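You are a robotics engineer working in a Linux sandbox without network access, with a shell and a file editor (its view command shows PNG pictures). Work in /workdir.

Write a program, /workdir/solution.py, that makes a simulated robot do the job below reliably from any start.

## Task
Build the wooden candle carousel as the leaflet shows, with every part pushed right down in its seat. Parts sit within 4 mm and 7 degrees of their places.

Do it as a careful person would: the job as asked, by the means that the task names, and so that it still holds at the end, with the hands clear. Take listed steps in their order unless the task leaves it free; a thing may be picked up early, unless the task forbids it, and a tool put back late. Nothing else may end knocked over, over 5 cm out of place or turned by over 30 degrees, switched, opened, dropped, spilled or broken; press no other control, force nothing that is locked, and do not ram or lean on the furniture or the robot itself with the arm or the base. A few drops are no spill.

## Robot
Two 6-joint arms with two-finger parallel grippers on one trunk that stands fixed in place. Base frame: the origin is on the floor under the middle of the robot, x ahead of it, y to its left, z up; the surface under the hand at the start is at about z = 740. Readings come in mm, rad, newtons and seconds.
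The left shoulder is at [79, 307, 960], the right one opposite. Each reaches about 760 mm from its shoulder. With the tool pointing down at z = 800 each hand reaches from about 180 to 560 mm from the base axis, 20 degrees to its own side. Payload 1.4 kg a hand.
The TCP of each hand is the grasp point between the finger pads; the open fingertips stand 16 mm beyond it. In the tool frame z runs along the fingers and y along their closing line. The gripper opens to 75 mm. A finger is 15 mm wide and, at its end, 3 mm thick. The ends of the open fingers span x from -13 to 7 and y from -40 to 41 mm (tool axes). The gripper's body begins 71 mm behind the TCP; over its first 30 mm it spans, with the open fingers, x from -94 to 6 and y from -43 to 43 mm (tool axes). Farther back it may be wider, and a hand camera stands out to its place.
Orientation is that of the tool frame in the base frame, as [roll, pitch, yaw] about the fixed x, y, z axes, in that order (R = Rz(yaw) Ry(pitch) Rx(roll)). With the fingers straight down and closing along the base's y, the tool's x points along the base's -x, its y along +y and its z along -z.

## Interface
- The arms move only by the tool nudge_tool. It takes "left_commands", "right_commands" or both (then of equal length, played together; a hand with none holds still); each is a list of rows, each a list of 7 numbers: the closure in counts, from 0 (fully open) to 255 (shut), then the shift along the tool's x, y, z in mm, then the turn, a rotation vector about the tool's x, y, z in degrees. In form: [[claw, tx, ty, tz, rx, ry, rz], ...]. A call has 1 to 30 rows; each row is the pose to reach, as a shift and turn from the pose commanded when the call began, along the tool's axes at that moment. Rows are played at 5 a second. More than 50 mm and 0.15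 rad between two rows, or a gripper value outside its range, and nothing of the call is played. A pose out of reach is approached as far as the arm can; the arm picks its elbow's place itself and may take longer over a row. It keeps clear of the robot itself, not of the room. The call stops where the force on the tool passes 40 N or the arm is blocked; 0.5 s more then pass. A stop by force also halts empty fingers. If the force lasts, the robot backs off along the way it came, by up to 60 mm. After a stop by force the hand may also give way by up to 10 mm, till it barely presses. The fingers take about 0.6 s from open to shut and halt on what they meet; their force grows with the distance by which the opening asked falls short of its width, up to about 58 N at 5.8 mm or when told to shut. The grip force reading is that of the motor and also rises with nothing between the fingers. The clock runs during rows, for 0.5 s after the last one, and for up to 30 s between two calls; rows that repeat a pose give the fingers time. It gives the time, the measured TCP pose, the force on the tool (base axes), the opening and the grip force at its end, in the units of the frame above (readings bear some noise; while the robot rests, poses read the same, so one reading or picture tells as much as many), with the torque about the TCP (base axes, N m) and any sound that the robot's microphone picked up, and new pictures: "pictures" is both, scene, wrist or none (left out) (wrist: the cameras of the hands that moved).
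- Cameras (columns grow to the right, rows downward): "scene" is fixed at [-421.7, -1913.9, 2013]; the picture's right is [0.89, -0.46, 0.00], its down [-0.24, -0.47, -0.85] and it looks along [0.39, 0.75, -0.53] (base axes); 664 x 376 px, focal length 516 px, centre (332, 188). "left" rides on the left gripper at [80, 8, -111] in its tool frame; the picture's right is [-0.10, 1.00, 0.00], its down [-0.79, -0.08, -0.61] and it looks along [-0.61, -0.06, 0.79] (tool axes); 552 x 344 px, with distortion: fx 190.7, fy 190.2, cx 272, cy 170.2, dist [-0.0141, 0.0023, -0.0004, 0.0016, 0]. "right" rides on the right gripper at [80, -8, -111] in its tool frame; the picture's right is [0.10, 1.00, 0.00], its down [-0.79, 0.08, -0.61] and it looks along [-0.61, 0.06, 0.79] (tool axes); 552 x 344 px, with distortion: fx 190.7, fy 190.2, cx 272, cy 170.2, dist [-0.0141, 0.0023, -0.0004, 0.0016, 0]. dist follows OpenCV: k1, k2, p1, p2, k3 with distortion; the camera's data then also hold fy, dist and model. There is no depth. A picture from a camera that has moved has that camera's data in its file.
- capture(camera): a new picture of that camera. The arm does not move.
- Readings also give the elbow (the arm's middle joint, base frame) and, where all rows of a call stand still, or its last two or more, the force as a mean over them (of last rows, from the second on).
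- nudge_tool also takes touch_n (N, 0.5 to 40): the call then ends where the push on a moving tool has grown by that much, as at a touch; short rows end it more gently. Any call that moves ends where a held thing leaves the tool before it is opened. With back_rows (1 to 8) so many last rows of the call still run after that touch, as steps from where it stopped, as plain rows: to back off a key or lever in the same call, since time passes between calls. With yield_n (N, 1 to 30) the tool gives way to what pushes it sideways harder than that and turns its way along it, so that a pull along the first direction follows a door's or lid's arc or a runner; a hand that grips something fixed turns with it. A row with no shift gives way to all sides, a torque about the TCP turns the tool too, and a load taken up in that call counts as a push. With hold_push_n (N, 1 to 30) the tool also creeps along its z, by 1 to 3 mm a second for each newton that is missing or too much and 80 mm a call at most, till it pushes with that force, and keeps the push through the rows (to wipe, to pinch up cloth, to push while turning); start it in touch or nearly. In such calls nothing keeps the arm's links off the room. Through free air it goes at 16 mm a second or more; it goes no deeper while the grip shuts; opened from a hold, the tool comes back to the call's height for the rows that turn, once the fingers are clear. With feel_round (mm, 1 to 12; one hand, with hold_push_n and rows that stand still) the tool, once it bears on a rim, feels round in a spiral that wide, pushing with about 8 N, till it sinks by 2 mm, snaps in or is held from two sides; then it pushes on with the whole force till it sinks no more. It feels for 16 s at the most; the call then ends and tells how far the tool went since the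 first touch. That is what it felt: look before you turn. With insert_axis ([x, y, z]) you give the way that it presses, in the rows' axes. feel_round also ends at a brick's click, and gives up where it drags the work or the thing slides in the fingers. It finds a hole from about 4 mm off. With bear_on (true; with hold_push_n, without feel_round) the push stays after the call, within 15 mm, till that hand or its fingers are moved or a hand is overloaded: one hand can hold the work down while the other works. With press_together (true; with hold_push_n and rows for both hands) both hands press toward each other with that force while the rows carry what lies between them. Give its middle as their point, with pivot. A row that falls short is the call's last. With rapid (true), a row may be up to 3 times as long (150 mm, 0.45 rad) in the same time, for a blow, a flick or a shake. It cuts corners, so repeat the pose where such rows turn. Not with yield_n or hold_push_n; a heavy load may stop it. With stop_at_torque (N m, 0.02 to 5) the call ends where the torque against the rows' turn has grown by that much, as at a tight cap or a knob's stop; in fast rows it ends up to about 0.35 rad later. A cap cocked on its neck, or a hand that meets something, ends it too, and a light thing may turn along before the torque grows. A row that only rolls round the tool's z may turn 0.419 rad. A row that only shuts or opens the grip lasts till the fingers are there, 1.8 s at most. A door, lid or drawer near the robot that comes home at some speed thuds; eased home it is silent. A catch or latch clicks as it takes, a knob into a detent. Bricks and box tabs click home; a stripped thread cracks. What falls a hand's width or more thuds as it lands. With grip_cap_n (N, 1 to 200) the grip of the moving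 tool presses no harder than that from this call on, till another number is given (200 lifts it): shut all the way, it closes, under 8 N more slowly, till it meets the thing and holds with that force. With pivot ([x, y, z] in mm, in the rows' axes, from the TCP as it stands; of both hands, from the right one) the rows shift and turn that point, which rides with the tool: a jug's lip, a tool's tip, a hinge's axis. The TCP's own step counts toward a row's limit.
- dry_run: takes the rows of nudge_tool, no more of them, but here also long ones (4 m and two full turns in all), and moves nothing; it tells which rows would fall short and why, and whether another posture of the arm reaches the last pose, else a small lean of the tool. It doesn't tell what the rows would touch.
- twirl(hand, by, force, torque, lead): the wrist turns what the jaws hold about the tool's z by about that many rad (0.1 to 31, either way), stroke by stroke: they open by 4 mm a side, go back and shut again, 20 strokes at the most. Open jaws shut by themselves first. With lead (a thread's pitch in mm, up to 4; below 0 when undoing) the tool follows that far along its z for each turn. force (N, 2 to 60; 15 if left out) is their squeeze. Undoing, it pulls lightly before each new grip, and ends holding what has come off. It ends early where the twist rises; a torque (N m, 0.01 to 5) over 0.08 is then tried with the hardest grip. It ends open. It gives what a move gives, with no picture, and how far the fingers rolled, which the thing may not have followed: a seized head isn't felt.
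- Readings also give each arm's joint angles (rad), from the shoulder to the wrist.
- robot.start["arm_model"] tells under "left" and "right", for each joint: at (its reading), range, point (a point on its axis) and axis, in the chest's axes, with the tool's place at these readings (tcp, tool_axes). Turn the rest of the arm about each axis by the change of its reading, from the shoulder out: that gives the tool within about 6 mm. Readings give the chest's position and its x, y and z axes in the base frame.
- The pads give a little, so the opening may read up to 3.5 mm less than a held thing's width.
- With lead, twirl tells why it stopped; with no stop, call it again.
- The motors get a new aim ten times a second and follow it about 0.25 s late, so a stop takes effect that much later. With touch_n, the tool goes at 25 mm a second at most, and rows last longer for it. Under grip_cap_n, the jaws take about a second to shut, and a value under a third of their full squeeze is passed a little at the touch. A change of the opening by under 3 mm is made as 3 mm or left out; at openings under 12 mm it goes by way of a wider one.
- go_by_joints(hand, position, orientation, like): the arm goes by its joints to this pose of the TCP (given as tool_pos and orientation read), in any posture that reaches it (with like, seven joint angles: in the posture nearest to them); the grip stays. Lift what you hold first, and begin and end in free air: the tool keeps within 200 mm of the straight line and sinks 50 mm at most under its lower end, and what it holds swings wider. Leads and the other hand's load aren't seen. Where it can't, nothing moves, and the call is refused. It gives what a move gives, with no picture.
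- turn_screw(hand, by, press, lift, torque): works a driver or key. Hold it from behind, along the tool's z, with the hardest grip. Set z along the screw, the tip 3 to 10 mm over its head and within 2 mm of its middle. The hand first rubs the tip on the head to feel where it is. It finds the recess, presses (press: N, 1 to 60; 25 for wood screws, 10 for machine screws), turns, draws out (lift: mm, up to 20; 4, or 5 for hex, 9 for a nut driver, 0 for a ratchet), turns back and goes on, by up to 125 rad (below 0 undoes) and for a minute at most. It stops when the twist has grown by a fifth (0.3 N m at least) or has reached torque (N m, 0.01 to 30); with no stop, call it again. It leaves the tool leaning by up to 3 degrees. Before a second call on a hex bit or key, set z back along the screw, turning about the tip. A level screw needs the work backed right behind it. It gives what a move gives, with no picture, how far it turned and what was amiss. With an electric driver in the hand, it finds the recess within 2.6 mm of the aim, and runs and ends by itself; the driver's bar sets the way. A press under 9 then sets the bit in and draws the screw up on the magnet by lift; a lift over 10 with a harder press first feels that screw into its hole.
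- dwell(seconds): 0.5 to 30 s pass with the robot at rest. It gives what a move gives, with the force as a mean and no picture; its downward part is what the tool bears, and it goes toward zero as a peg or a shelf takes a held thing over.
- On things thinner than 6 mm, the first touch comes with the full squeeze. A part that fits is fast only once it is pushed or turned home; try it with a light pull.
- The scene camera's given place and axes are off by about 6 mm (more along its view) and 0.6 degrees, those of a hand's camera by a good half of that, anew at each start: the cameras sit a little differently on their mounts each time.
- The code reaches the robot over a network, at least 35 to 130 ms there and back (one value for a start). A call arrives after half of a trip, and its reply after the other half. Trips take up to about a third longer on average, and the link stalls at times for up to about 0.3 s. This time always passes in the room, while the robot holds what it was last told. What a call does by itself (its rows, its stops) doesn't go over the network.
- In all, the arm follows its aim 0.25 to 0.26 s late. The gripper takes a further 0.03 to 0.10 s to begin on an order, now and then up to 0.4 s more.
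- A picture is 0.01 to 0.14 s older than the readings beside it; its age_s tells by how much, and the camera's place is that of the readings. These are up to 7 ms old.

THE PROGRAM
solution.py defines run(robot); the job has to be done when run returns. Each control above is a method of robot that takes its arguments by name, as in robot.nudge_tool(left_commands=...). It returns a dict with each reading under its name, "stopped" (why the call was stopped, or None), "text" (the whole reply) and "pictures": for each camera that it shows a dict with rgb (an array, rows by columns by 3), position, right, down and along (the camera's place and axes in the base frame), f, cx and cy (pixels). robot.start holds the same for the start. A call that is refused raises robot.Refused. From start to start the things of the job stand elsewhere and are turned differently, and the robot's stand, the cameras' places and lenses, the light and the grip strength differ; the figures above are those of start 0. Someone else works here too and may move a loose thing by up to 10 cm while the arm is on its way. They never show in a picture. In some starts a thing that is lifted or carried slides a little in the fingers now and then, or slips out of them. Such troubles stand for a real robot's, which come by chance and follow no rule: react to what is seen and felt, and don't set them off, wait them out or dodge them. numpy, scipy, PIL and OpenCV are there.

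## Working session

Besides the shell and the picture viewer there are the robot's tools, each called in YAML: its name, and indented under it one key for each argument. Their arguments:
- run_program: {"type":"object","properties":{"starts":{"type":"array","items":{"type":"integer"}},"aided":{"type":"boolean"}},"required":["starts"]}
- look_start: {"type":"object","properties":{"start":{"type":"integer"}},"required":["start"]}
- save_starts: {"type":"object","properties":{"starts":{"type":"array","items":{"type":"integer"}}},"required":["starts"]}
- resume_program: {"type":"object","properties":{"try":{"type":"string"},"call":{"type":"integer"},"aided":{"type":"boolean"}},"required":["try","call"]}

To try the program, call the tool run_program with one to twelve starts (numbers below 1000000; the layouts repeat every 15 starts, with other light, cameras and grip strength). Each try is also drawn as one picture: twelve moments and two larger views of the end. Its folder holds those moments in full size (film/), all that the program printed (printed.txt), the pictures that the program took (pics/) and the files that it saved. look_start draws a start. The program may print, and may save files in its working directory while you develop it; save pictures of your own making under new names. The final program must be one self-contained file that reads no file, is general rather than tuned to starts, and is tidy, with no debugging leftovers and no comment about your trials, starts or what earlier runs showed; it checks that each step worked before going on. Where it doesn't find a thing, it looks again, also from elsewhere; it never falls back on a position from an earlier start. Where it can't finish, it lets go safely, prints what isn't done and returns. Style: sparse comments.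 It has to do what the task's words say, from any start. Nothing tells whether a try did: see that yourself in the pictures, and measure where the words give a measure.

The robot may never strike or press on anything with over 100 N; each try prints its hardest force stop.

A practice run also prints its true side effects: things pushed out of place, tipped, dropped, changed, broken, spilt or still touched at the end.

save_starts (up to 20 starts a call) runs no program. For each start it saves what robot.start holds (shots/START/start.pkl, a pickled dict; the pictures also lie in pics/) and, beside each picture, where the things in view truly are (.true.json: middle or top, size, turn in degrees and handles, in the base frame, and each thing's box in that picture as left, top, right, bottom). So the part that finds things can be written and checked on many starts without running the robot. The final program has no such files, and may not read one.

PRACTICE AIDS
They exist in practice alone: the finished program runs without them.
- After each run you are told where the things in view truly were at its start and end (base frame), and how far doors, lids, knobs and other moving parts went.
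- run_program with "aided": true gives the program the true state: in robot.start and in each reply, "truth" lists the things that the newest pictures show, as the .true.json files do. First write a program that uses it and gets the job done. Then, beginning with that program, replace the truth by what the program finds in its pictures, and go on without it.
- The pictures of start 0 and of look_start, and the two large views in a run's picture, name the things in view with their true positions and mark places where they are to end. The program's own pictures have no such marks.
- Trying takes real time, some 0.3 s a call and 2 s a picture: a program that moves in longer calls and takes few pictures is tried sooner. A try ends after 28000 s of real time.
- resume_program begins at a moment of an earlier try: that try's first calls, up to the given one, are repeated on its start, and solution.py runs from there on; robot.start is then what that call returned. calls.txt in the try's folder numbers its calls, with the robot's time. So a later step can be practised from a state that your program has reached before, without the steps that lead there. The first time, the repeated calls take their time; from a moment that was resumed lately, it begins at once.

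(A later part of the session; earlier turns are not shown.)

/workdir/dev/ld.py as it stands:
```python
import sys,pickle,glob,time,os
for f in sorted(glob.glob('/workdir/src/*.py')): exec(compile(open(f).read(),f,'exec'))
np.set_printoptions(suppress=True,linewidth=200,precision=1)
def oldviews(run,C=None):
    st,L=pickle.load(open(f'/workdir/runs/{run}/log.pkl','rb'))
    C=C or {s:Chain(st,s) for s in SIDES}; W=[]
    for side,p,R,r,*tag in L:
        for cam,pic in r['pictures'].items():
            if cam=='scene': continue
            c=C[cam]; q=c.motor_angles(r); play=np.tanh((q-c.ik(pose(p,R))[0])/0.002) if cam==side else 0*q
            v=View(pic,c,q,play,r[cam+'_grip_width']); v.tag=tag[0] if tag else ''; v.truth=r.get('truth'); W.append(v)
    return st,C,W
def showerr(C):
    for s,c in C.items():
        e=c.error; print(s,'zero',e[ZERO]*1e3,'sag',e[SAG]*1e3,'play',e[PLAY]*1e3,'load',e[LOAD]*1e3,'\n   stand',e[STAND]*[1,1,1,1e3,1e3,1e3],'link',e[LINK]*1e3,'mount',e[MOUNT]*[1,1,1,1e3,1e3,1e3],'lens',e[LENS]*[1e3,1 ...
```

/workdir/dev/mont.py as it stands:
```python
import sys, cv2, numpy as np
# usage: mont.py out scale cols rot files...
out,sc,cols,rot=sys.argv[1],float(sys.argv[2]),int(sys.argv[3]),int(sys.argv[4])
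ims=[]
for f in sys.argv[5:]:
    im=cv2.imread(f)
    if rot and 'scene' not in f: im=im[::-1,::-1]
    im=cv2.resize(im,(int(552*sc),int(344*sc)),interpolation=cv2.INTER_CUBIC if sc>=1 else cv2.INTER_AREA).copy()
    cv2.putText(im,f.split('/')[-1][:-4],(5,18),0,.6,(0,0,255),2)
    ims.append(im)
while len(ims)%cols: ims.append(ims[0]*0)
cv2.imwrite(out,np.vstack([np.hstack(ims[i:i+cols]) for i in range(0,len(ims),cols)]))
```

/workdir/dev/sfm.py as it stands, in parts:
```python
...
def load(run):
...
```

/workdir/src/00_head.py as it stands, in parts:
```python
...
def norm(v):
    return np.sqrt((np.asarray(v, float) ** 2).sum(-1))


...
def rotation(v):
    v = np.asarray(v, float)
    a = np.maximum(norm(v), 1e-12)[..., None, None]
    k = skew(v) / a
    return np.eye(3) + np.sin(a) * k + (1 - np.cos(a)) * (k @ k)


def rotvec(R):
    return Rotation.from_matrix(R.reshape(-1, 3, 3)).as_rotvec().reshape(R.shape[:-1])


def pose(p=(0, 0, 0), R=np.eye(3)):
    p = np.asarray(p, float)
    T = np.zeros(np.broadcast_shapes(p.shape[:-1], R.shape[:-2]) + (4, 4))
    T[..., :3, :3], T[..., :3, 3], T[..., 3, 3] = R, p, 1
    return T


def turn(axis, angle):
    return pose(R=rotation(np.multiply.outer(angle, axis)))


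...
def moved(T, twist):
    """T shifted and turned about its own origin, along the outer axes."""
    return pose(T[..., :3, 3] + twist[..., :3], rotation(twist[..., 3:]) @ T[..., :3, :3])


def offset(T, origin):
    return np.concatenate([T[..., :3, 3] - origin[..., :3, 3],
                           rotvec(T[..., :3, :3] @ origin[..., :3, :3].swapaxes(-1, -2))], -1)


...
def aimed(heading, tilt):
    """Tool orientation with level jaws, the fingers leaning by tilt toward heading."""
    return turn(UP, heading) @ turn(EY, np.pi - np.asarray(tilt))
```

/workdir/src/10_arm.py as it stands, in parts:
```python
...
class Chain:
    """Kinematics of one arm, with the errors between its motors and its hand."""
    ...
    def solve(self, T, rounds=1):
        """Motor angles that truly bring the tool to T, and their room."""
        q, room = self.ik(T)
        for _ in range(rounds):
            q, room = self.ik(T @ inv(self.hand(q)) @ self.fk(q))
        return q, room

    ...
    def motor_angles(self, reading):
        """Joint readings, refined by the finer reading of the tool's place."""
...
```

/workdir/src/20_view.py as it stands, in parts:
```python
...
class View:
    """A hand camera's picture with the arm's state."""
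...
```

View /workdir/v/a.png

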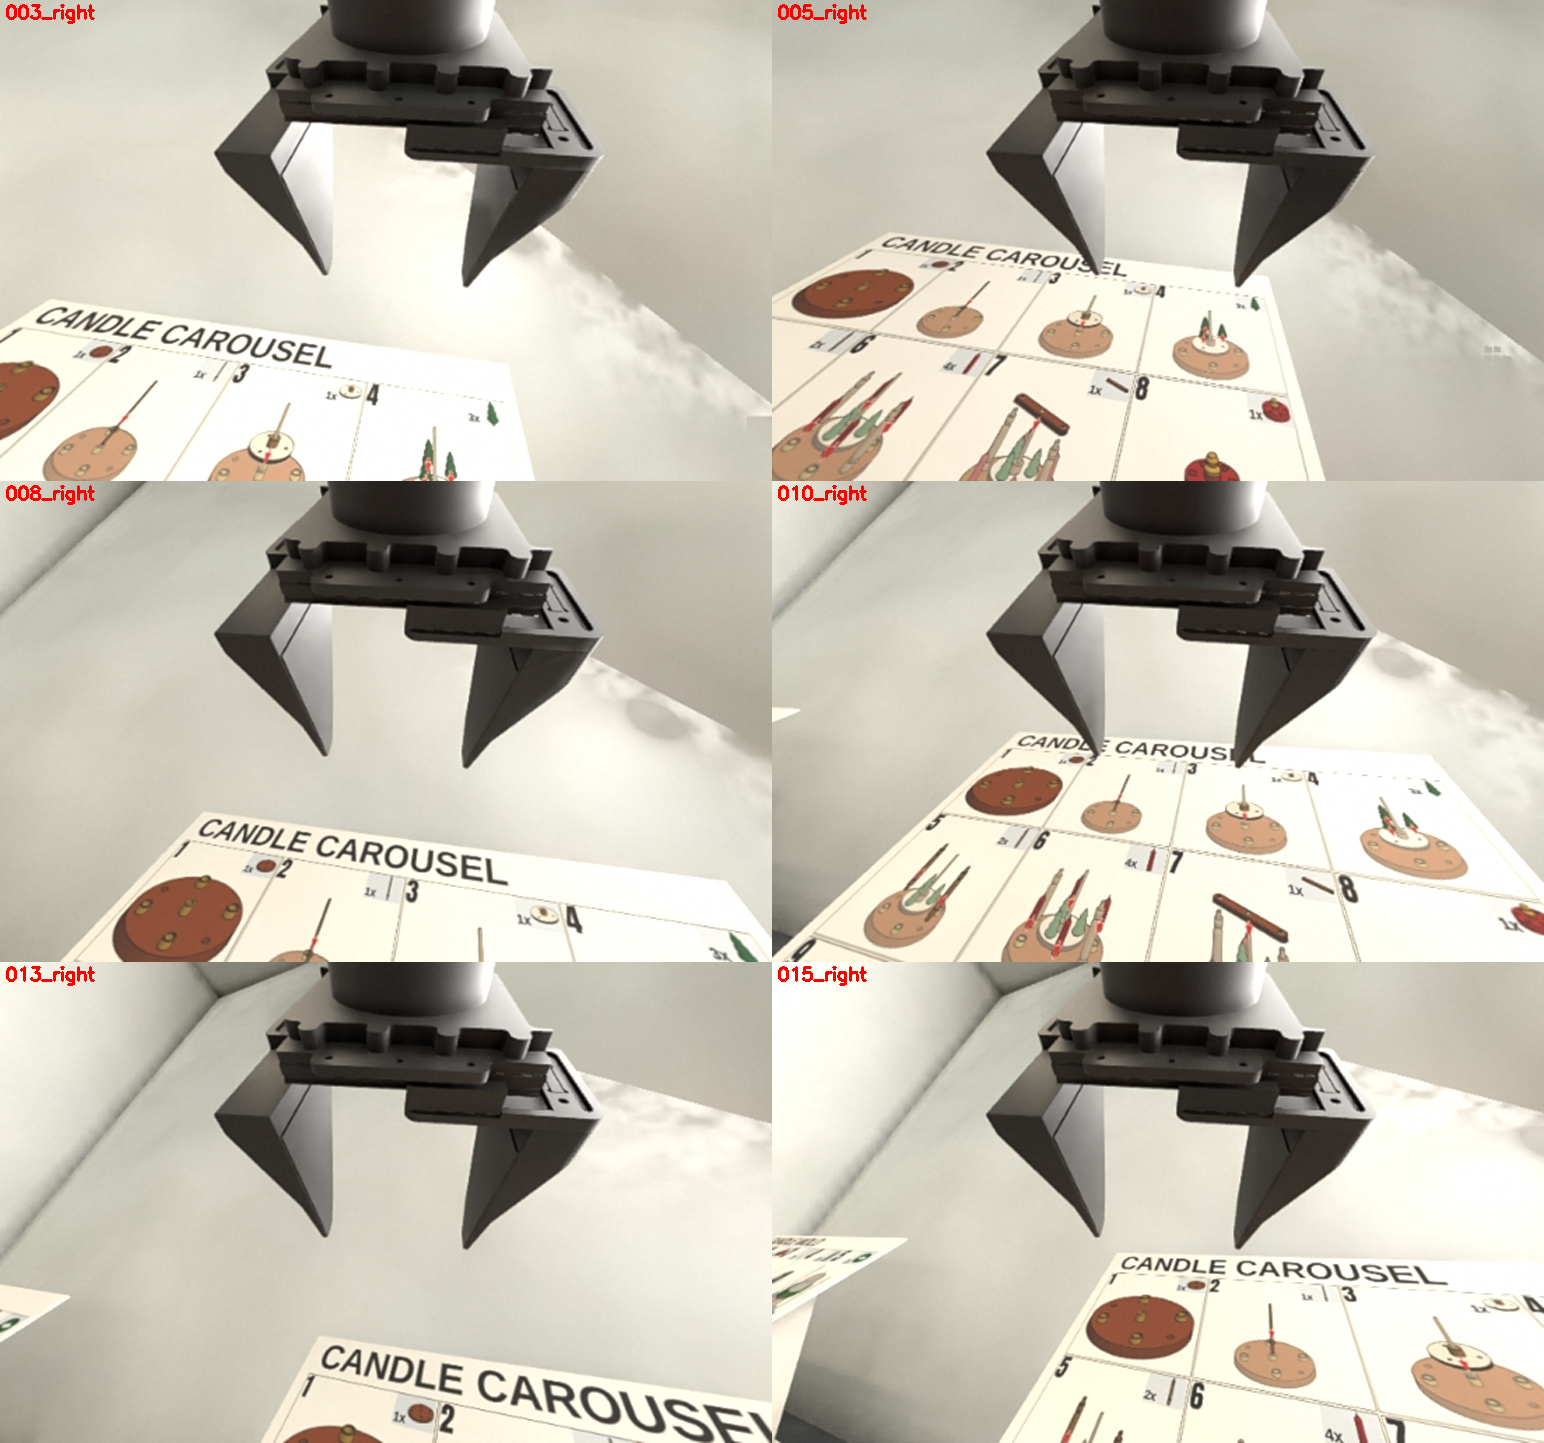

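View /workdir/v/b.png

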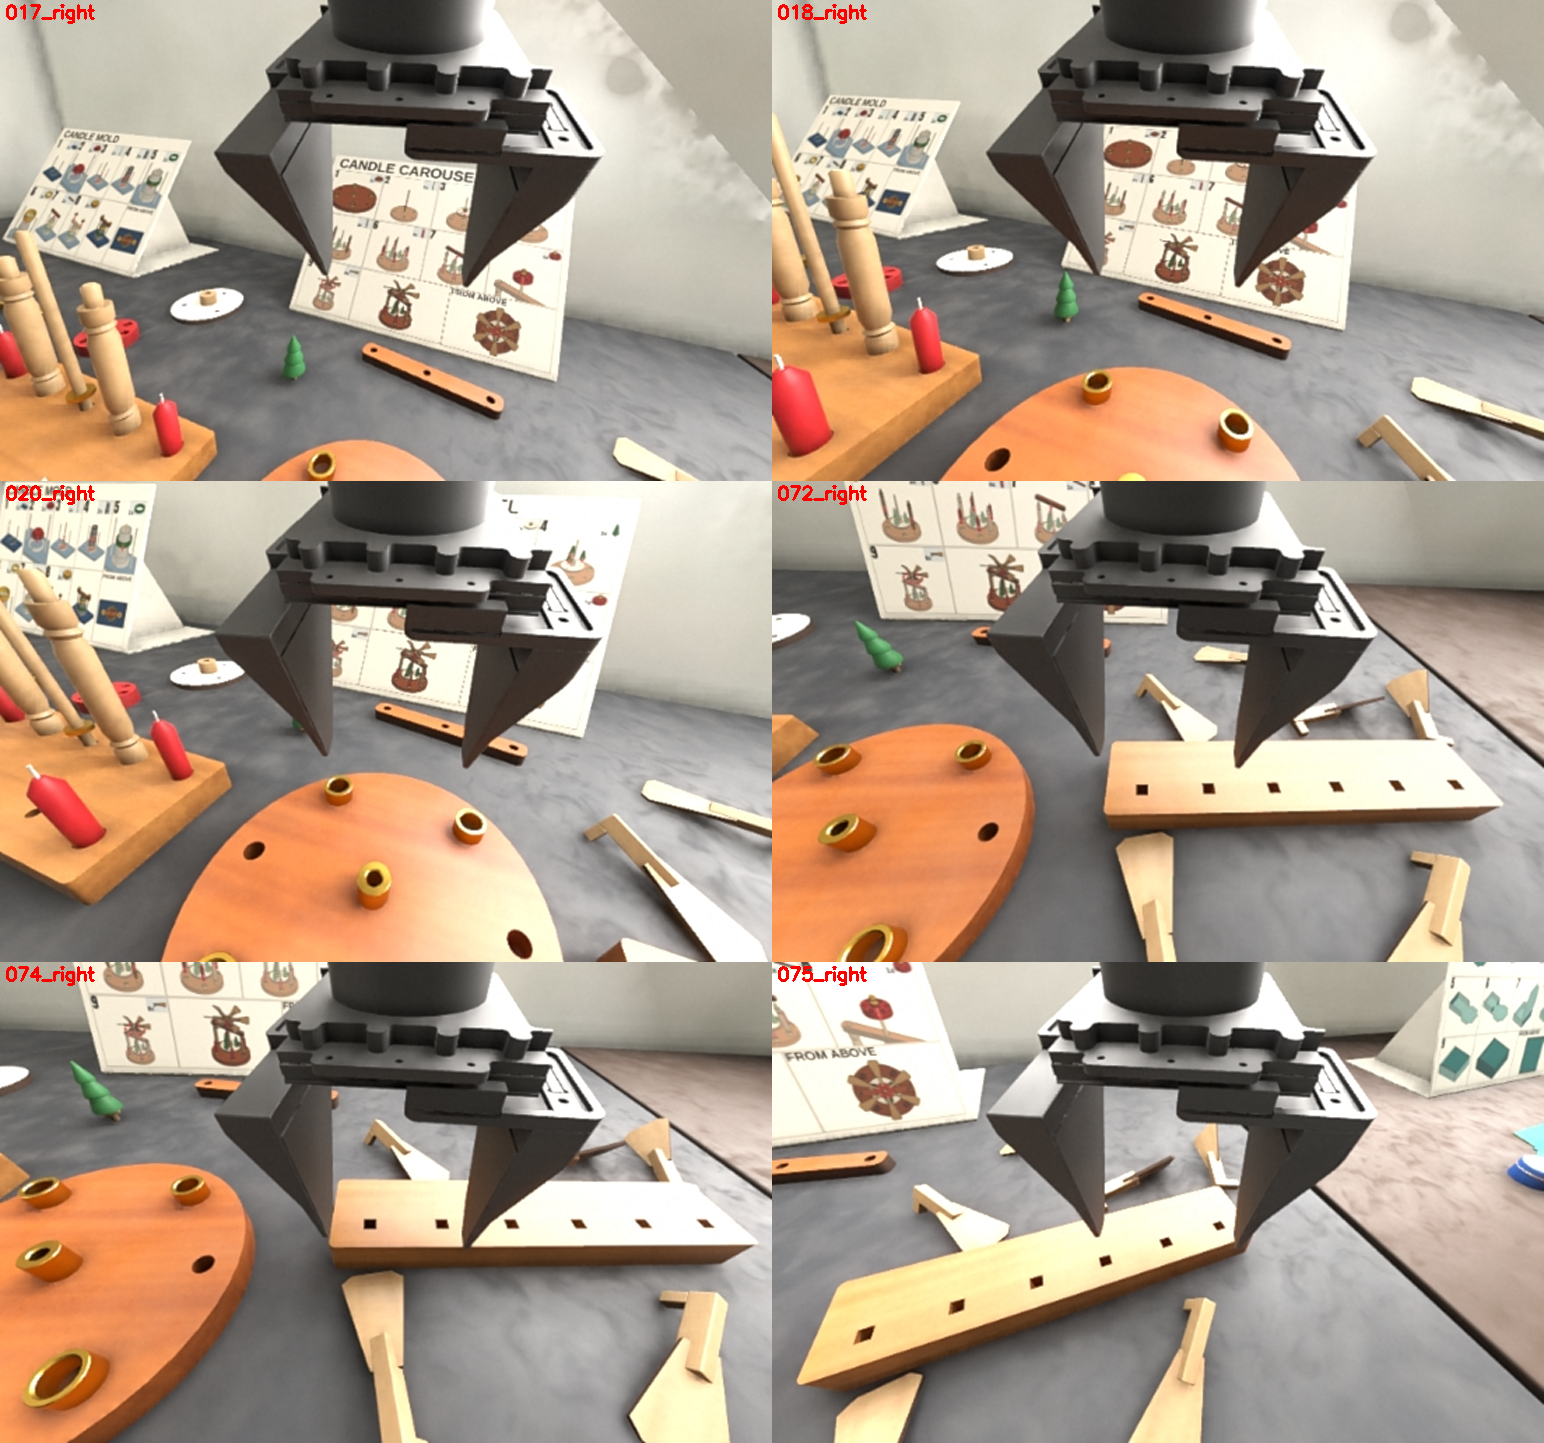

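```bash
cd /workdir; cat > dev/truths.py <<'E'
import pickle,json,glob,sys
def truths(s):
    T={}
    for f in glob.glob(f'/workdir/shots/{s%15}/pics/*.true.json'):
        for t in json.load(open(f)): T[(t['name'],tuple(t['centre']))]=t
    return sorted(T.values(),key=lambda t:t['name'])
if __name__=='__main__':
    for s in sys.argv[1:]:
        print(s)
        for t in truths(int(s)): print('  ',t['name'],t['centre'],t['size'],t['yaw'],t['tilt'],t['foot_top_z'])
E
python3 dev/truths.py 12; cat dev/kin.py; python3 -c "
import pickle;st=pickle.load(open('shots/12/start.pkl','rb'));print(st['arm_model']['left']); print(st['left_tool_pos'],st['right_tool_pos'])"
```

```text
12
import numpy as np, pickle
from scipy.spatial.transform import Rotation as Rot
from scipy.optimize import least_squares
def rv(v): return Rot.from_rotvec(v).as_matrix()
class Arm:
    def __init__(s, start, side):
        m=start['arm_model'][side]
        s.idx=[0,1,3,4,5,6]
        s.at=np.array(m['at'])[s.idx]; s.rng=np.array(m['range'])[s.idx]
        c=np.array(start['chest position'])
        s.pt=np.array(m['point'])[s.idx]+c; s.ax=np.array(m['axis'])[s.idx]
        s.ax/=np.linalg.norm(s.ax,axis=1)[:,None]
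        s.tcp=np.array(m['tcp'])+c; s.R0=np.array(m['tool_axes']).T
    def fk(s,q):
        R=np.eye(3); t=np.zeros(3)
        for i in range(6):
            r=rv(s.ax[i]*(q[i]-s.at[i]))
            t=t+R@(s.pt[i]-r@s.pt[i]); R=R@r
        return R@s.tcp+t, R@s.R0
    def ik(s,p,R,q0=None,m=0.03):
        q0=s.at if q0 is None else q0
        def f(q):
            a,b=s.fk(q); return np.r_[a-p,200*Rot.from_matrix(b@R.T).as_rotvec()]
        r=least_squares(f,np.clip(q0,s.rng[:,0]+m+1e-3,s.rng[:,1]-m-1e-3),bounds=(s.rng[:,0]+m,s.rng[:,1]-m))
        return r.x,np.linalg.norm(r.fun)
D=np.diag([-1.,1,-1])
def ori(yaw,tilt):
    return rv([0,0,np.radians(yaw)])@rv([0,-np.radians(tilt),0])@D
if __name__=='__main__':
    d=pickle.load(open('/workdir/shots/0/start.pkl','rb'))
    A=Arm(d,'right')
    print(np.array(d['arm_model']['right']['tool_axes']), Rot.from_euler('xyz',d['right_orientation']).as_matrix())
    for tilt in [-15,0,15,30,45,60,75,90]:
        out=[]
        for z in [750,800,850,900,950,1000,1050]:
            ok=[]; q=A.at
            for r in range(100,800,20):
                q,e=A.ik(np.array([60+r,-300,z]),ori(0,tilt),q)
                if e<0.5: ok.append(r)
            out.append((z,min(ok),max(ok)) if ok else None)
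        print(tilt,out)
{'at': [-0.28257, 0.12444, 0.0, 1.78303, 1.24547, 1.58808, -0.28082], 'range': [[-2.58309, 3.01942], [-1.53589, 2.05949], [0.0, 0.0], [0.03491, 3.05433], [-1.53589, 1.53589], [0.03491, 3.10669], [-2.05949, 2.05949]], 'point': [[60.0, 300.0, -40.9], [79.2, 305.6, 0.0], [79.2, 305.6, 0.0], [110.7, 314.7, 262.0], [351.8, 384.7, 237.7], [388.9, 395.5, 163.2], [350.4, 385.0, 128.4]], 'axis': [[0.0, 0.0, -1.0], [-0.2788, 0.9603, 0.0], [0.0, 0.0, 0.0], [-0.2788, 0.9603, 0.0], [-0.2788, 0.9603, 0.0], [0.9603, 0.2788, -0.0114], [0.0158, -0.0134, 0.9998]], 'slides': [False, False, False, False, False, False, False], 'tcp': [304.4, 386.6, -1.9], 'tool_axes': [[-0.9999, -0.0018, 0.0157], [-0.0016, 0.9999, 0.0134], [-0.0158, 0.0134, -0.9998]]}
[304.3, 386.6, 958.1] [284.4, -273.3, 1027.0]Traceback (most recent call last):
  File "/workdir/dev/truths.py", line 10, in <module>
    for t in truths(int(s)): print('  ',t['name'],t['centre'],t['size'],t['yaw'],t['tilt'],t['foot_top_z'])
             ~~~~~~^^^^^^^^
  File "/workdir/dev/truths.py", line 5, in truths
    for t in json.load(open(f)): T[(t['name'],tuple(t['centre']))]=t
                                    ~^^^^^^^^
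TypeError: string indices must be integers, not 'str'
```

```bash
cd /workdir; ls runs/004_start12/pics | head -30 | tr '\n' ' '; python3 dev/mont.py v/a.png 1.0 3 1 $(ls runs/004_start12/pics/*_right.png | sed -n '8p;16p;24p') $(ls runs/004_start12/pics/*_left.png | sed -n '8p;16p;24p')
```

```text
000_left.json 000_left.png 000_right.json 000_right.png 000_scene.json 000_scene.png 005_right.json 005_right.png 007_right.json 007_right.png 009_right.json 009_right.png 011_right.json 011_right.png 014_right.json 014_right.png 015_right.json 015_right.png 017_right.json 017_right.png 020_right.json 020_right.png 021_right.json 021_right.png 024_right.json 024_right.png 025_right.json 025_right.png 027_right.json 027_right.png 
```

View /workdir/v/a.png

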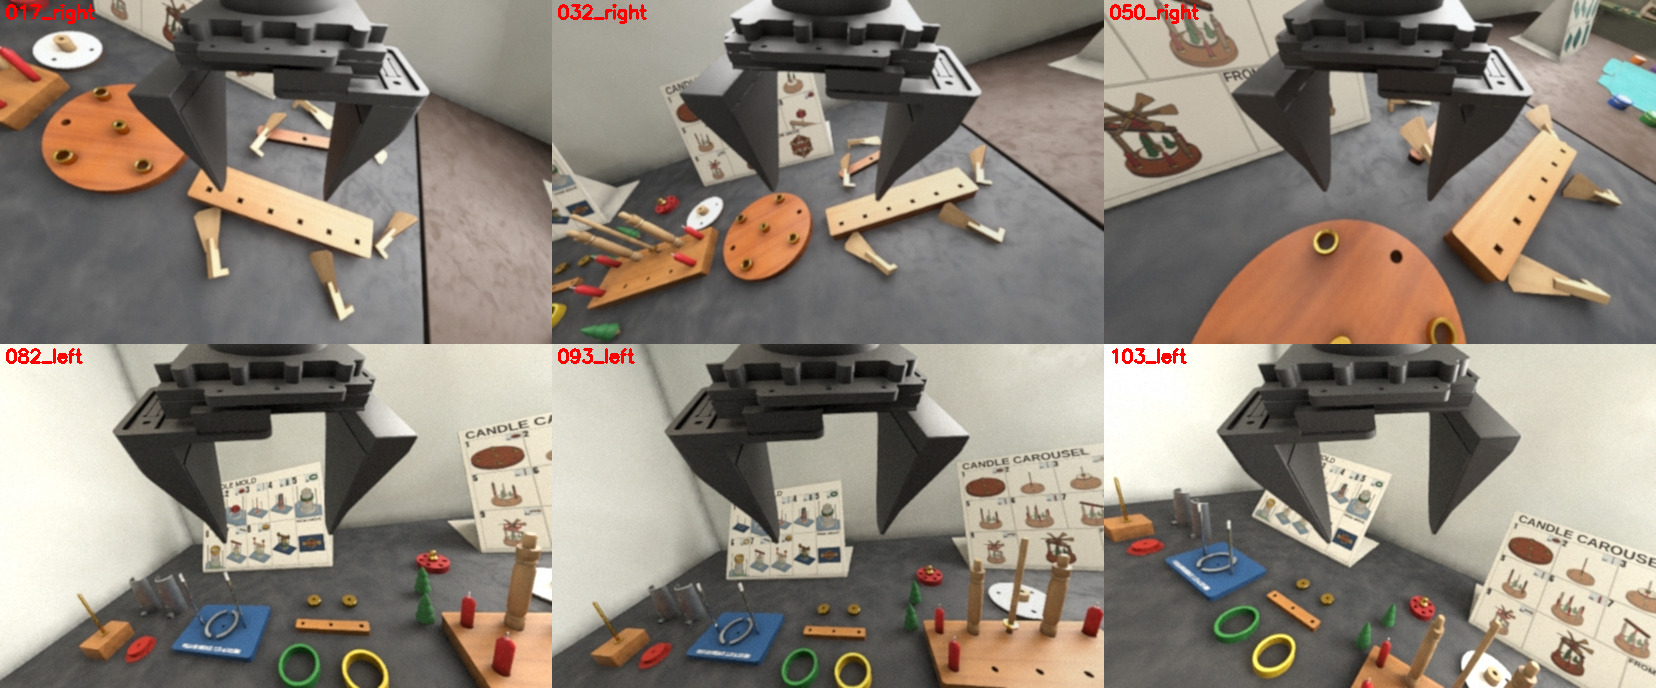

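```bash
cd /workdir; cat > dev/truths.py <<'E'
import pickle,json,glob,sys
def truths(s):
    T={}
    for f in glob.glob(f'/workdir/shots/{s%15}/pics/*.true.json'):
        d=json.load(open(f))
        if isinstance(d,dict): d=[x for v in d.values() if isinstance(v,list) for x in v if isinstance(x,dict)]
        for t in d: T[(t['name'],tuple(t['centre']))]=t
    return sorted(T.values(),key=lambda t:t['name'])
if __name__=='__main__':
    for s in sys.argv[1:]:
        print(s)
        for t in truths(int(s)): print('  ',t['name'],t['centre'],t['size'],t['yaw'],t['tilt'],t['foot_top_z'])
E
python3 dev/truths.py 12; head -c 600 shots/12/pics/000_left.true.json
cat > dev/lib1.py <<'E'
exec(open('/workdir/dev/ld.py').read())
LOG=[]
class Mover:
    def __init__(s,robot,side,err=None):
        s.r,s.side=robot,side; s.c=Chain(robot.start,side)
        if err: s.c.error=pickle.load(open(err,'rb'))[side]
        s.q=s.c.motor_angles(robot.start); s.qc=s.q.copy(); s.claw=0; s.last=robot.start
    def play(s,Q,claws=None,pic='none',tag='',**k):
        Q=np.array(Q); claws=np.full(len(Q),s.claw) if claws is None else np.array(claws)
        for i in range(0,len(Q),30):
            T=inv(s.c.fk(s.qc))@s.c.fk(Q[i:i+30])
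            rows=np.c_[claws[i:i+30],T[:,:3,3],rotvec(T[:,:3,:3])/DEG].tolist()
            r=s.r.nudge_tool(**{s.side+'_commands':rows},pictures=pic if i+30>=len(Q) else 'none',**k)
            s.qc=Q[i:i+30][-1]; s.claw=claws[i:i+30][-1]; s.read(r)
            if r['stopped']: print(s.side,tag,'STOP',r['stopped']); break
        return r
    def read(s,r): s.last=r; s.q=s.c.motor_angles(r)
    def goq(s,q,hold=1,step=35,**k):
        Q=np.linspace(s.qc,q,41); T=s.c.fk(Q); d=offset(T[1:],T[:-1])
        n=int(40*max(norm(d[:,:3]).max()/step,norm(d[:,3:]).max()/0.12))+1
        return s.play(list(np.linspace(s.qc,q,n+1)[1:])+[q]*hold,**k)
    def go(s,T,**k):
        q,room=s.c.solve(T,2)
        if room<0.03: print('unreachable',T[:3,3],room); return None
        return s.goq(q,**k)
    def line(s,T,step=20,hold=1,**k):
        A=s.c.hand(s.qc); d=offset(T,A); n=int(max(norm(d[:3])/step,norm(d[3:])/0.1))+1
        Q,room=s.c.solve(moved(A,np.linspace(0,1,n+1)[1:,None]*d),2)
        if room.min()<0.01: print('unreachable',T[:3,3],room.min()); return None
        return s.play(list(Q)+[Q[-1]]*hold,**k)
    def grip(s,claw,n=4,**k): return s.play([s.qc]*n,[claw]*n,**k)
    def sense(s): return np.tanh((s.q-s.qc)/0.002)
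    def hand(s): return s.c.hand(s.q,s.sense())
def snap(M,side,tag=''):
    r=M[side].r.capture(camera=side)
    for m in M.values(): m.read(r)
    LOG.append(dict(side=side,tag=tag,pic=r['pictures'][side],q={k:m.q for k,m in M.items()},play={k:m.sense() for k,m in M.items()},w={k:r[k+'_grip_width'] for k in M},truth=r.get('truth')))
    return r
def save(robot): pickle.dump((robot.start,LOG),open('log.pkl','wb'))
def views(run,err):
    st,L=pickle.load(open(f'/workdir/runs/{run}/log.pkl','rb')); C={s:Chain(st,s) for s in SIDES}; W=[]
    if err:
        for s in SIDES: C[s].error=pickle.load(open(err,'rb'))[s]
    for l in L:
        s=l['side']; v=View(l['pic'],C[s],l['q'][s],l['play'][s],l['w'][s]); v.log=l; W.append(v)
    return st,C,W
E
cat > solution.py <<'E'
exec(open('/workdir/dev/lib1.py').read())
def run(robot):
    M={s:Mover(robot,s,'/workdir/runs/004_start12/err.pkl') for s in SIDES}; L,R=M['left'],M['right']
    L.go(pose([330,420,1060])@aimed(0.3,0.9))
    R.go(pose([330,-250,1050])@aimed(0.5,0.9))
    R.go(pose([340,-140,1100])@aimed(1.35,1.35),hold=3); snap(M,'right','bg')
    L.go(pose([450,200,1080])@aimed(-0.3,1.57))
    for roll in (-1.9,-1.55,-1.2,-.8,-.4,0,.4,.8,1.2,1.55,1.9):
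        if L.go(pose([470,90,1080])@aimed(-0.3,1.57)@turn(UP,roll),hold=2): snap(M,'right','open')
    L.grip(255)
    for roll in (1.55,0,-1.55):
        if L.go(pose([470,90,1080])@aimed(-0.3,1.57)@turn(UP,roll),hold=2): snap(M,'right','shut')
    L.grip(0)
    for T in (pose([400,60,1050])@aimed(-1.4,1.57),pose([400,60,1050])@aimed(-1.4,1.57)@turn(UP,1.57),pose([380,120,1000])@aimed(-0.5,0.3),pose([380,120,1000])@aimed(-0.5,0.3)@turn(UP,1.57)):
        if L.go(T,hold=2): snap(M,'right','open')
    save(robot)
E
```

```text
12
   carousel base [449.0, -198.0, 758.0] [196.0, 196.0, 36.0] -76.0 0 [740.0, 776.0]
   crossbar [566.0, -474.0, 747.0] [184.0, 24.0, 14.0] -76.0 0 [740.0, 754.0]
   green tree [496.0, 212.0, 771.0] [26.0, 26.0, 62.0] -11.0 0 [740.0, 803.0]
   green tree [338.0, 107.0, 771.0] [26.0, 26.0, 62.0] -1.0 0 [740.0, 803.0]
   green tree [563.0, 192.0, 771.0] [26.0, 26.0, 62.0] -109.0 0 [740.0, 803.0]
   red hub [651.0, 140.0, 759.0] [58.0, 58.0, 39.0] 49.0 0 [740.0, 779.0]
   spindle [475.0, 65.0, 839.0] [18.0, 18.0, 189.0] -89.0 1 [744.0, 933.0]
   turned pillar [476.0, 117.0, 825.0] [18.0, 18.0, 151.0] -89.0 0 [750.0, 901.0]
   turned pillar [478.0, 13.0, 825.0] [18.0, 18.0, 151.0] -89.0 0 [750.0, 901.0]
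   vane [342.0, -391.0, 748.0] [94.0, 36.0, 33.0] 32.0 44 [717.0, 779.0]
   vane [617.0, -613.0, 747.0] [94.0, 36.0, 33.0] -116.0 32 [714.0, 780.0]
   vane [544.0, -407.0, 761.0] [94.0, 36.0, 33.0] -15.0 71 [732.0, 790.0]
   vane [644.0, -479.0, 747.0] [94.0, 36.0, 33.0] -101.0 32 [714.0, 780.0]
   vane [446.0, -676.0, 751.0] [94.0, 36.0, 33.0] -35.0 86 [726.0, 777.0]
   vane [340.0, -575.0, 751.0] [94.0, 36.0, 33.0] 37.0 86 [726.0, 777.0]
   white turntable [570.0, -9.0, 753.0] [100.0, 100.0, 27.0] -90.0 0 [740.0, 767.0]
{"time_s": 0.0, "things": [{"name": "carousel base", "centre": [449.0, -198.0, 758.0], "size": [196.0, 196.0, 36.0], "yaw": -76.0, "tilt": 0, "foot_top_z": [740.0, 776.0], "box": [-8, 162, 87, 231]}, {"name": "spindle", "centre": [475.0, 65.0, 839.0], "size": [18.0, 18.0, 189.0], "yaw": -89.0, "tilt": 1, "foot_top_z": [744.0, 933.0], "box": [75, 199, 144, 280]}, {"name": "white turntable", "centre": [570.0, -9.0, 753.0], "size": [100.0, 100.0, 27.0], "yaw": -90.0, "tilt": 0, "foot_top_z": [740.0, 767.0], "box": [118, 209, 158, 235]}, {"name": "green tree", "centre": [496.0, 212.0, 771.0], "siz
```

run_program:
  starts: [12]
  aided: true

```text
start 12: the program crashed; ended at 9 s after 4 calls; force stops 0; side effects: none; picture: runs/005_start12/film.png
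truly, at the start (base frame, mm): carousel base middle [449.0, -198.0, 758.0], turned -76.0 degrees; spindle middle [475.0, 65.0, 839.0], turned -89.0 degrees; white turntable middle [570.0, -9.0, 753.0], turned -90.0 degrees; green tree middle [496.0, 212.0, 771.0], turned -11.0 degrees; green tree middle [338.0, 107.0, 771.0], turned -1.0 degrees; green tree middle [563.0, 192.0, 771.0], turned -109.0 degrees; turned pillar middle [476.0, 117.0, 825.0], turned -89.0 degrees; turned pillar middle [478.0, 13.0, 825.0], turned -89.0 degrees; crossbar middle [566.0, -474.0, 747.0], turned -76.0 degrees; red hub middle [651.0, 140.0, 759.0], turned 49.0 degrees; vane middle [342.0, -391.0, 748.0], turned 32.0 degrees; vane middle [617.0, -613.0, 747.0], turned -116.0 degrees; vane middle [544.0, -407.0, 761.0], turned -15.0 degrees; vane middle [644.0, -479.0, 747.0], turned -101.0 degrees; vane middle [446.0, -676.0, 751.0], turned -35.0 degrees; vane middle [340.0, -575.0, 751.0], turned 37.0 degrees
truly, at the end (base frame, mm): carousel base middle [449.0, -198.0, 758.0], turned -76.0 degrees; spindle middle [475.0, 65.0, 839.0], turned -89.0 degrees; white turntable middle [570.0, -9.0, 753.0], turned -90.0 degrees; green tree middle [496.0, 212.0, 771.0], turned -11.0 degrees; green tree middle [338.0, 107.0, 771.0], turned -1.0 degrees; green tree middle [563.0, 192.0, 771.0], turned -109.0 degrees; turned pillar middle [476.0, 117.0, 825.0], turned -89.0 degrees; turned pillar middle [478.0, 13.0, 825.0], turned -89.0 degrees; crossbar middle [566.0, -474.0, 747.0], turned -76.0 degrees; red hub middle [651.0, 140.0, 759.0], turned 49.0 degrees; vane middle [342.0, -391.0, 748.0], turned 32.0 degrees; vane middle [617.0, -613.0, 747.0], turned -116.0 degrees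; vane middle [544.0, -407.0, 761.0], turned -15.0 degrees; vane middle [644.0, -479.0, 747.0], turned -101.0 degrees; vane middle [446.0, -676.0, 751.0], turned -35.0 degrees; vane middle [340.0, -575.0, 751.0], turned 37.0 degrees
Traceback (most recent call last):
  File "solution.py", line 6, in run
    R.go(pose([340,-140,1100])@aimed(1.35,1.35),hold=3); snap(M,'right','bg')
                                                         ~~~~^^^^^^^^^^^^^^^^
  File "<string>", line 36, in snap
  File "<string>", line 17, in read
  File "/workdir/src/10_arm.py", line 119, in motor_angles
    q = np.array(reading[self.side + "_joint angles"])[JOINTS]
                 ~~~~~~~^^^^^^^^^^^^^^^^^^^^^^^^^^^^^
KeyError: 'left_joint angles'
```

```bash
cd /workdir; python3 - <<'E'
import pickle
st,L=pickle.load(open('runs/004_start12/log.pkl','rb'))
r=L[5][3]; print(r.keys()); print(r['text']); print({k:v for k,v in r['pictures']['right'].items() if k!='rgb'})
E
sed -i "s/    for m in M.values(): m.read(r)/    for m in M.values(): m.read(M['left'].last if M['left'].last['time']>M['right'].last['time'] else M['right'].last)\n    if not LOG: print(r.keys(),r['text'])/" dev/lib1.py
```

```text
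dict_keys(['stopped', 'text', 'time', 'left_tool_pos', 'left_orientation', 'left_force', 'left_mean force', 'left_torque', 'left_grip_width', 'left_grasp_force', 'left_joint angles', 'left_elbow', 'right_tool_pos', 'right_orientation', 'right_force', 'right_mean force', 'right_torque', 'right_grip_width', 'right_grasp_force', 'right_joint angles', 'right_elbow', "right joints allow a turn about the tool's z of", 'chest position', 'chest axes', 'truth', 'pictures'])
time: 13.2
left_tool_pos: [230.6, 481.7, 1019.5]
left_orientation: [3.138, 0.003, -2.367]
left_force: [-0.4, -0.5, -1.7]
left_mean force: [-0.54, -0.95, -1.79]
left_torque: [0.04, -0.04, -0.03]
left_grip_width: 75.0
left_grasp_force: 0.1
left_joint angles: [-0.808, 0.087, 0.0, 1.576, 1.475, 1.574, -0.033]
left_elbow: [90.0, 331.0, 1223.1]
right_tool_pos: [436.8, -497.2, 941.0]
right_orientation: [-2.896, 0.222, -3.025]
right_force: [-2.8, 1.1, -1.2]
right_mean force: [-4.64, 1.53, -1.31]
right_torque: [0.06, -0.04, -0.03]
right_grip_width: 75.0
right_grasp_force: 0.1
right_joint angles: [-0.389, 0.456, 0.0, 1.431, 0.944, 1.681, -0.497]
right_elbow: [185.8, -352.0, 1197.0]
right joints allow a turn about the tool's z of: [2.618, -1.571]
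chest position: [-0.0, -0.2, 959.9]
chest axes: [[1.0, 0.0, 0.0], [0.0, 1.0, 0.0], [0.0, 0.0, 1.0]]
{'position': array([ 333. , -491.3, 1030.2]), 'right': array([-0.154 ,  0.9536, -0.2588]), 'down': array([0.611 , 0.2977, 0.7335]), 'along': array([ 0.7766, -0.0452, -0.6285]), 'f': 190.7, 'cx': 272.0, 'cy': 170.2, 'fy': 190.2, 'dist': array([-0.0141,  0.0023, -0.0004,  0.0016,  0.    ]), 'model': 'radial', 'age_s': 0.095}
```

run_program:
  starts: [12]
  aided: true

```text
start 12: the program crashed; ended at 9 s after 4 calls; force stops 0; side effects: none; picture: runs/006_start12/film.png
truly, at the start (base frame, mm): carousel base middle [449.0, -198.0, 758.0], turned -76.0 degrees; spindle middle [475.0, 65.0, 839.0], turned -89.0 degrees; white turntable middle [570.0, -9.0, 753.0], turned -90.0 degrees; green tree middle [496.0, 212.0, 771.0], turned -11.0 degrees; green tree middle [338.0, 107.0, 771.0], turned -1.0 degrees; green tree middle [563.0, 192.0, 771.0], turned -109.0 degrees; turned pillar middle [476.0, 117.0, 825.0], turned -89.0 degrees; turned pillar middle [478.0, 13.0, 825.0], turned -89.0 degrees; crossbar middle [566.0, -474.0, 747.0], turned -76.0 degrees; red hub middle [651.0, 140.0, 759.0], turned 49.0 degrees; vane middle [342.0, -391.0, 748.0], turned 32.0 degrees; vane middle [617.0, -613.0, 747.0], turned -116.0 degrees; vane middle [544.0, -407.0, 761.0], turned -15.0 degrees; vane middle [644.0, -479.0, 747.0], turned -101.0 degrees; vane middle [446.0, -676.0, 751.0], turned -35.0 degrees; vane middle [340.0, -575.0, 751.0], turned 37.0 degrees
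truly, at the end (base frame, mm): carousel base middle [449.0, -198.0, 758.0], turned -76.0 degrees; spindle middle [475.0, 65.0, 839.0], turned -89.0 degrees; white turntable middle [570.0, -9.0, 753.0], turned -90.0 degrees; green tree middle [496.0, 212.0, 771.0], turned -11.0 degrees; green tree middle [338.0, 107.0, 771.0], turned -1.0 degrees; green tree middle [563.0, 192.0, 771.0], turned -109.0 degrees; turned pillar middle [476.0, 117.0, 825.0], turned -89.0 degrees; turned pillar middle [478.0, 13.0, 825.0], turned -89.0 degrees; crossbar middle [566.0, -474.0, 747.0], turned -76.0 degrees; red hub middle [651.0, 140.0, 759.0], turned 49.0 degrees; vane middle [342.0, -391.0, 748.0], turned 32.0 degrees; vane middle [617.0, -613.0, 747.0], turned -116.0 degrees; vane middle [544.0, -407.0, 761.0], turned -15.0 degrees; vane middle [644.0, -479.0, 747.0], turned -101.0 degrees; vane middle [446.0, -676.0, 751.0], turned -35.0 degrees; vane middle [340.0, -575.0, 751.0], turned 37.0 degrees
dict_keys(['stopped', 'text', 'taken', 'truth', 'pictures']) taken
Traceback (most recent call last):
  File "solution.py", line 6, in run
    R.go(pose([340,-140,1100])@aimed(1.35,1.35),hold=3); snap(M,'right','bg')
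                                                         ~~~~^^^^^^^^^^^^^^^^
  File "<string>", line 38, in snap
KeyError: 'left_grip_width'
```

```bash
cd /workdir; sed -i "s/w={k:r\[k+'_grip_width'\] for k in M}/w={k:M[k].last[k+'_grip_width'] for k in M}/; /if not LOG: print/d" dev/lib1.py
cat > dev/fake.py <<'E'
# kinematic stand-in, to catch python errors in dev scripts
import sys,pickle,numpy as np,os
from scipy.spatial.transform import Rotation as Ro
exec(open('/workdir/dev/ld.py').read())
class Fake:
    class Refused(Exception): pass
    def __init__(s,n):
        s.start=pickle.load(open(f'/workdir/shots/{n%15}/start.pkl','rb')); s.C={k:Chain(s.start,k) for k in SIDES}
        s.T={k:s.C[k].fk(s.C[k].motor_angles(s.start)) for k in SIDES}; s.t=0; s.w={k:75. for k in SIDES}
        sys.path.insert(0,'/workdir/dev'); from truths import truths; s.start['truth']=truths(n)
    def out(s):
        r=dict(s.start); r['time']=s.t; r['stopped']=None
        for k in SIDES:
            r[k+'_tool_pos']=s.T[k][:3,3]; r[k+'_orientation']=Ro.from_matrix(s.T[k][:3,:3]).as_euler('xyz'); r[k+'_joint angles']=np.insert(s.C[k].ik(s.T[k])[0],2,0); r[k+'_grip_width']=s.w[k]; r[k+'_mean force']=[0,0,0]
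        return r
    def nudge_tool(s,left_commands=None,right_commands=None,**k):
        for side,rows in (('left',left_commands),('right',right_commands)):
            if rows is None: continue
            a=np.array(rows); assert len(a)<=30 and a.shape[1]==7
            d=np.diff(np.r_[np.zeros((1,6)),a[:,1:]],axis=0); assert norm(d[:,:3]).max()<50 and norm(d[:,3:]).max()*DEG<0.15,d
            s.T[side]=s.T[side]@pose(a[-1,1:4],rotation(a[-1,4:]*DEG)); s.w[side]=75*(1-a[-1,0]/255); n=len(a)
        s.t+=0.2*n+0.6; return s.out()
    def capture(s,camera): s.t+=1; return dict(pictures=s.start['pictures'])
    def dwell(s,seconds): s.t+=seconds; return s.out()
    def go_by_joints(s,hand,position,orientation,**k): s.T[hand]=pose(position,Ro.from_euler('xyz',orientation).as_matrix()); return s.out()
import runpy
os.makedirs('/tmp/fake',exist_ok=True); os.chdir('/tmp/fake')
F=Fake(int(sys.argv[1])); runpy.run_path('/workdir/solution.py')['run'](F); print('ok, time',F.t)
E
python3 dev/fake.py 12
```

```text
ok, time 80.6
```

run_program:
  starts: [12]
  aided: true

```text
start 12: the program ran to its end; ended at 65 s after 43 calls; force stops 0; side effects: none; picture: runs/007_start12/film.png
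truly, at the start (base frame, mm): carousel base middle [449.0, -198.0, 758.0], turned -76.0 degrees; spindle middle [475.0, 65.0, 839.0], turned -89.0 degrees; white turntable middle [570.0, -9.0, 753.0], turned -90.0 degrees; green tree middle [496.0, 212.0, 771.0], turned -11.0 degrees; green tree middle [338.0, 107.0, 771.0], turned -1.0 degrees; green tree middle [563.0, 192.0, 771.0], turned -109.0 degrees; turned pillar middle [476.0, 117.0, 825.0], turned -89.0 degrees; turned pillar middle [478.0, 13.0, 825.0], turned -89.0 degrees; crossbar middle [566.0, -474.0, 747.0], turned -76.0 degrees; red hub middle [651.0, 140.0, 759.0], turned 49.0 degrees; vane middle [342.0, -391.0, 748.0], turned 32.0 degrees; vane middle [617.0, -613.0, 747.0], turned -116.0 degrees; vane middle [544.0, -407.0, 761.0], turned -15.0 degrees; vane middle [644.0, -479.0, 747.0], turned -101.0 degrees; vane middle [446.0, -676.0, 751.0], turned -35.0 degrees; vane middle [340.0, -575.0, 751.0], turned 37.0 degrees
truly, at the end (base frame, mm): carousel base middle [449.0, -198.0, 758.0], turned -76.0 degrees; spindle middle [475.0, 65.0, 839.0], turned -89.0 degrees; white turntable middle [570.0, -9.0, 753.0], turned -90.0 degrees; green tree middle [338.0, 107.0, 771.0], turned -1.0 degrees; green tree middle [563.0, 192.0, 771.0], turned -109.0 degrees; turned pillar middle [476.0, 117.0, 825.0], turned -89.0 degrees; turned pillar middle [478.0, 13.0, 825.0], turned -89.0 degrees; crossbar middle [566.0, -474.0, 747.0], turned -76.0 degrees; red hub middle [651.0, 140.0, 759.0], turned 49.0 degrees; vane middle [342.0, -391.0, 748.0], turned 32.0 degrees; vane middle [617.0, -613.0, 747.0], turned -116.0 degrees; vane middle [544.0, -407.0, 761.0], turned -15.0 degrees; vane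 middle [644.0, -479.0, 747.0], turned -101.0 degrees; vane middle [446.0, -676.0, 751.0], turned -35.0 degrees; vane middle [340.0, -575.0, 751.0], turned 37.0 degrees; red candle middle [475.0, 169.0, 778.0], turned -89.0 degrees
```

```bash
cd /workdir; python3 dev/mont.py v/a.png 0.75 4 1 $(ls runs/007_start12/pics/*_right.png | tail -n +2)
```

```text
(no output)
```

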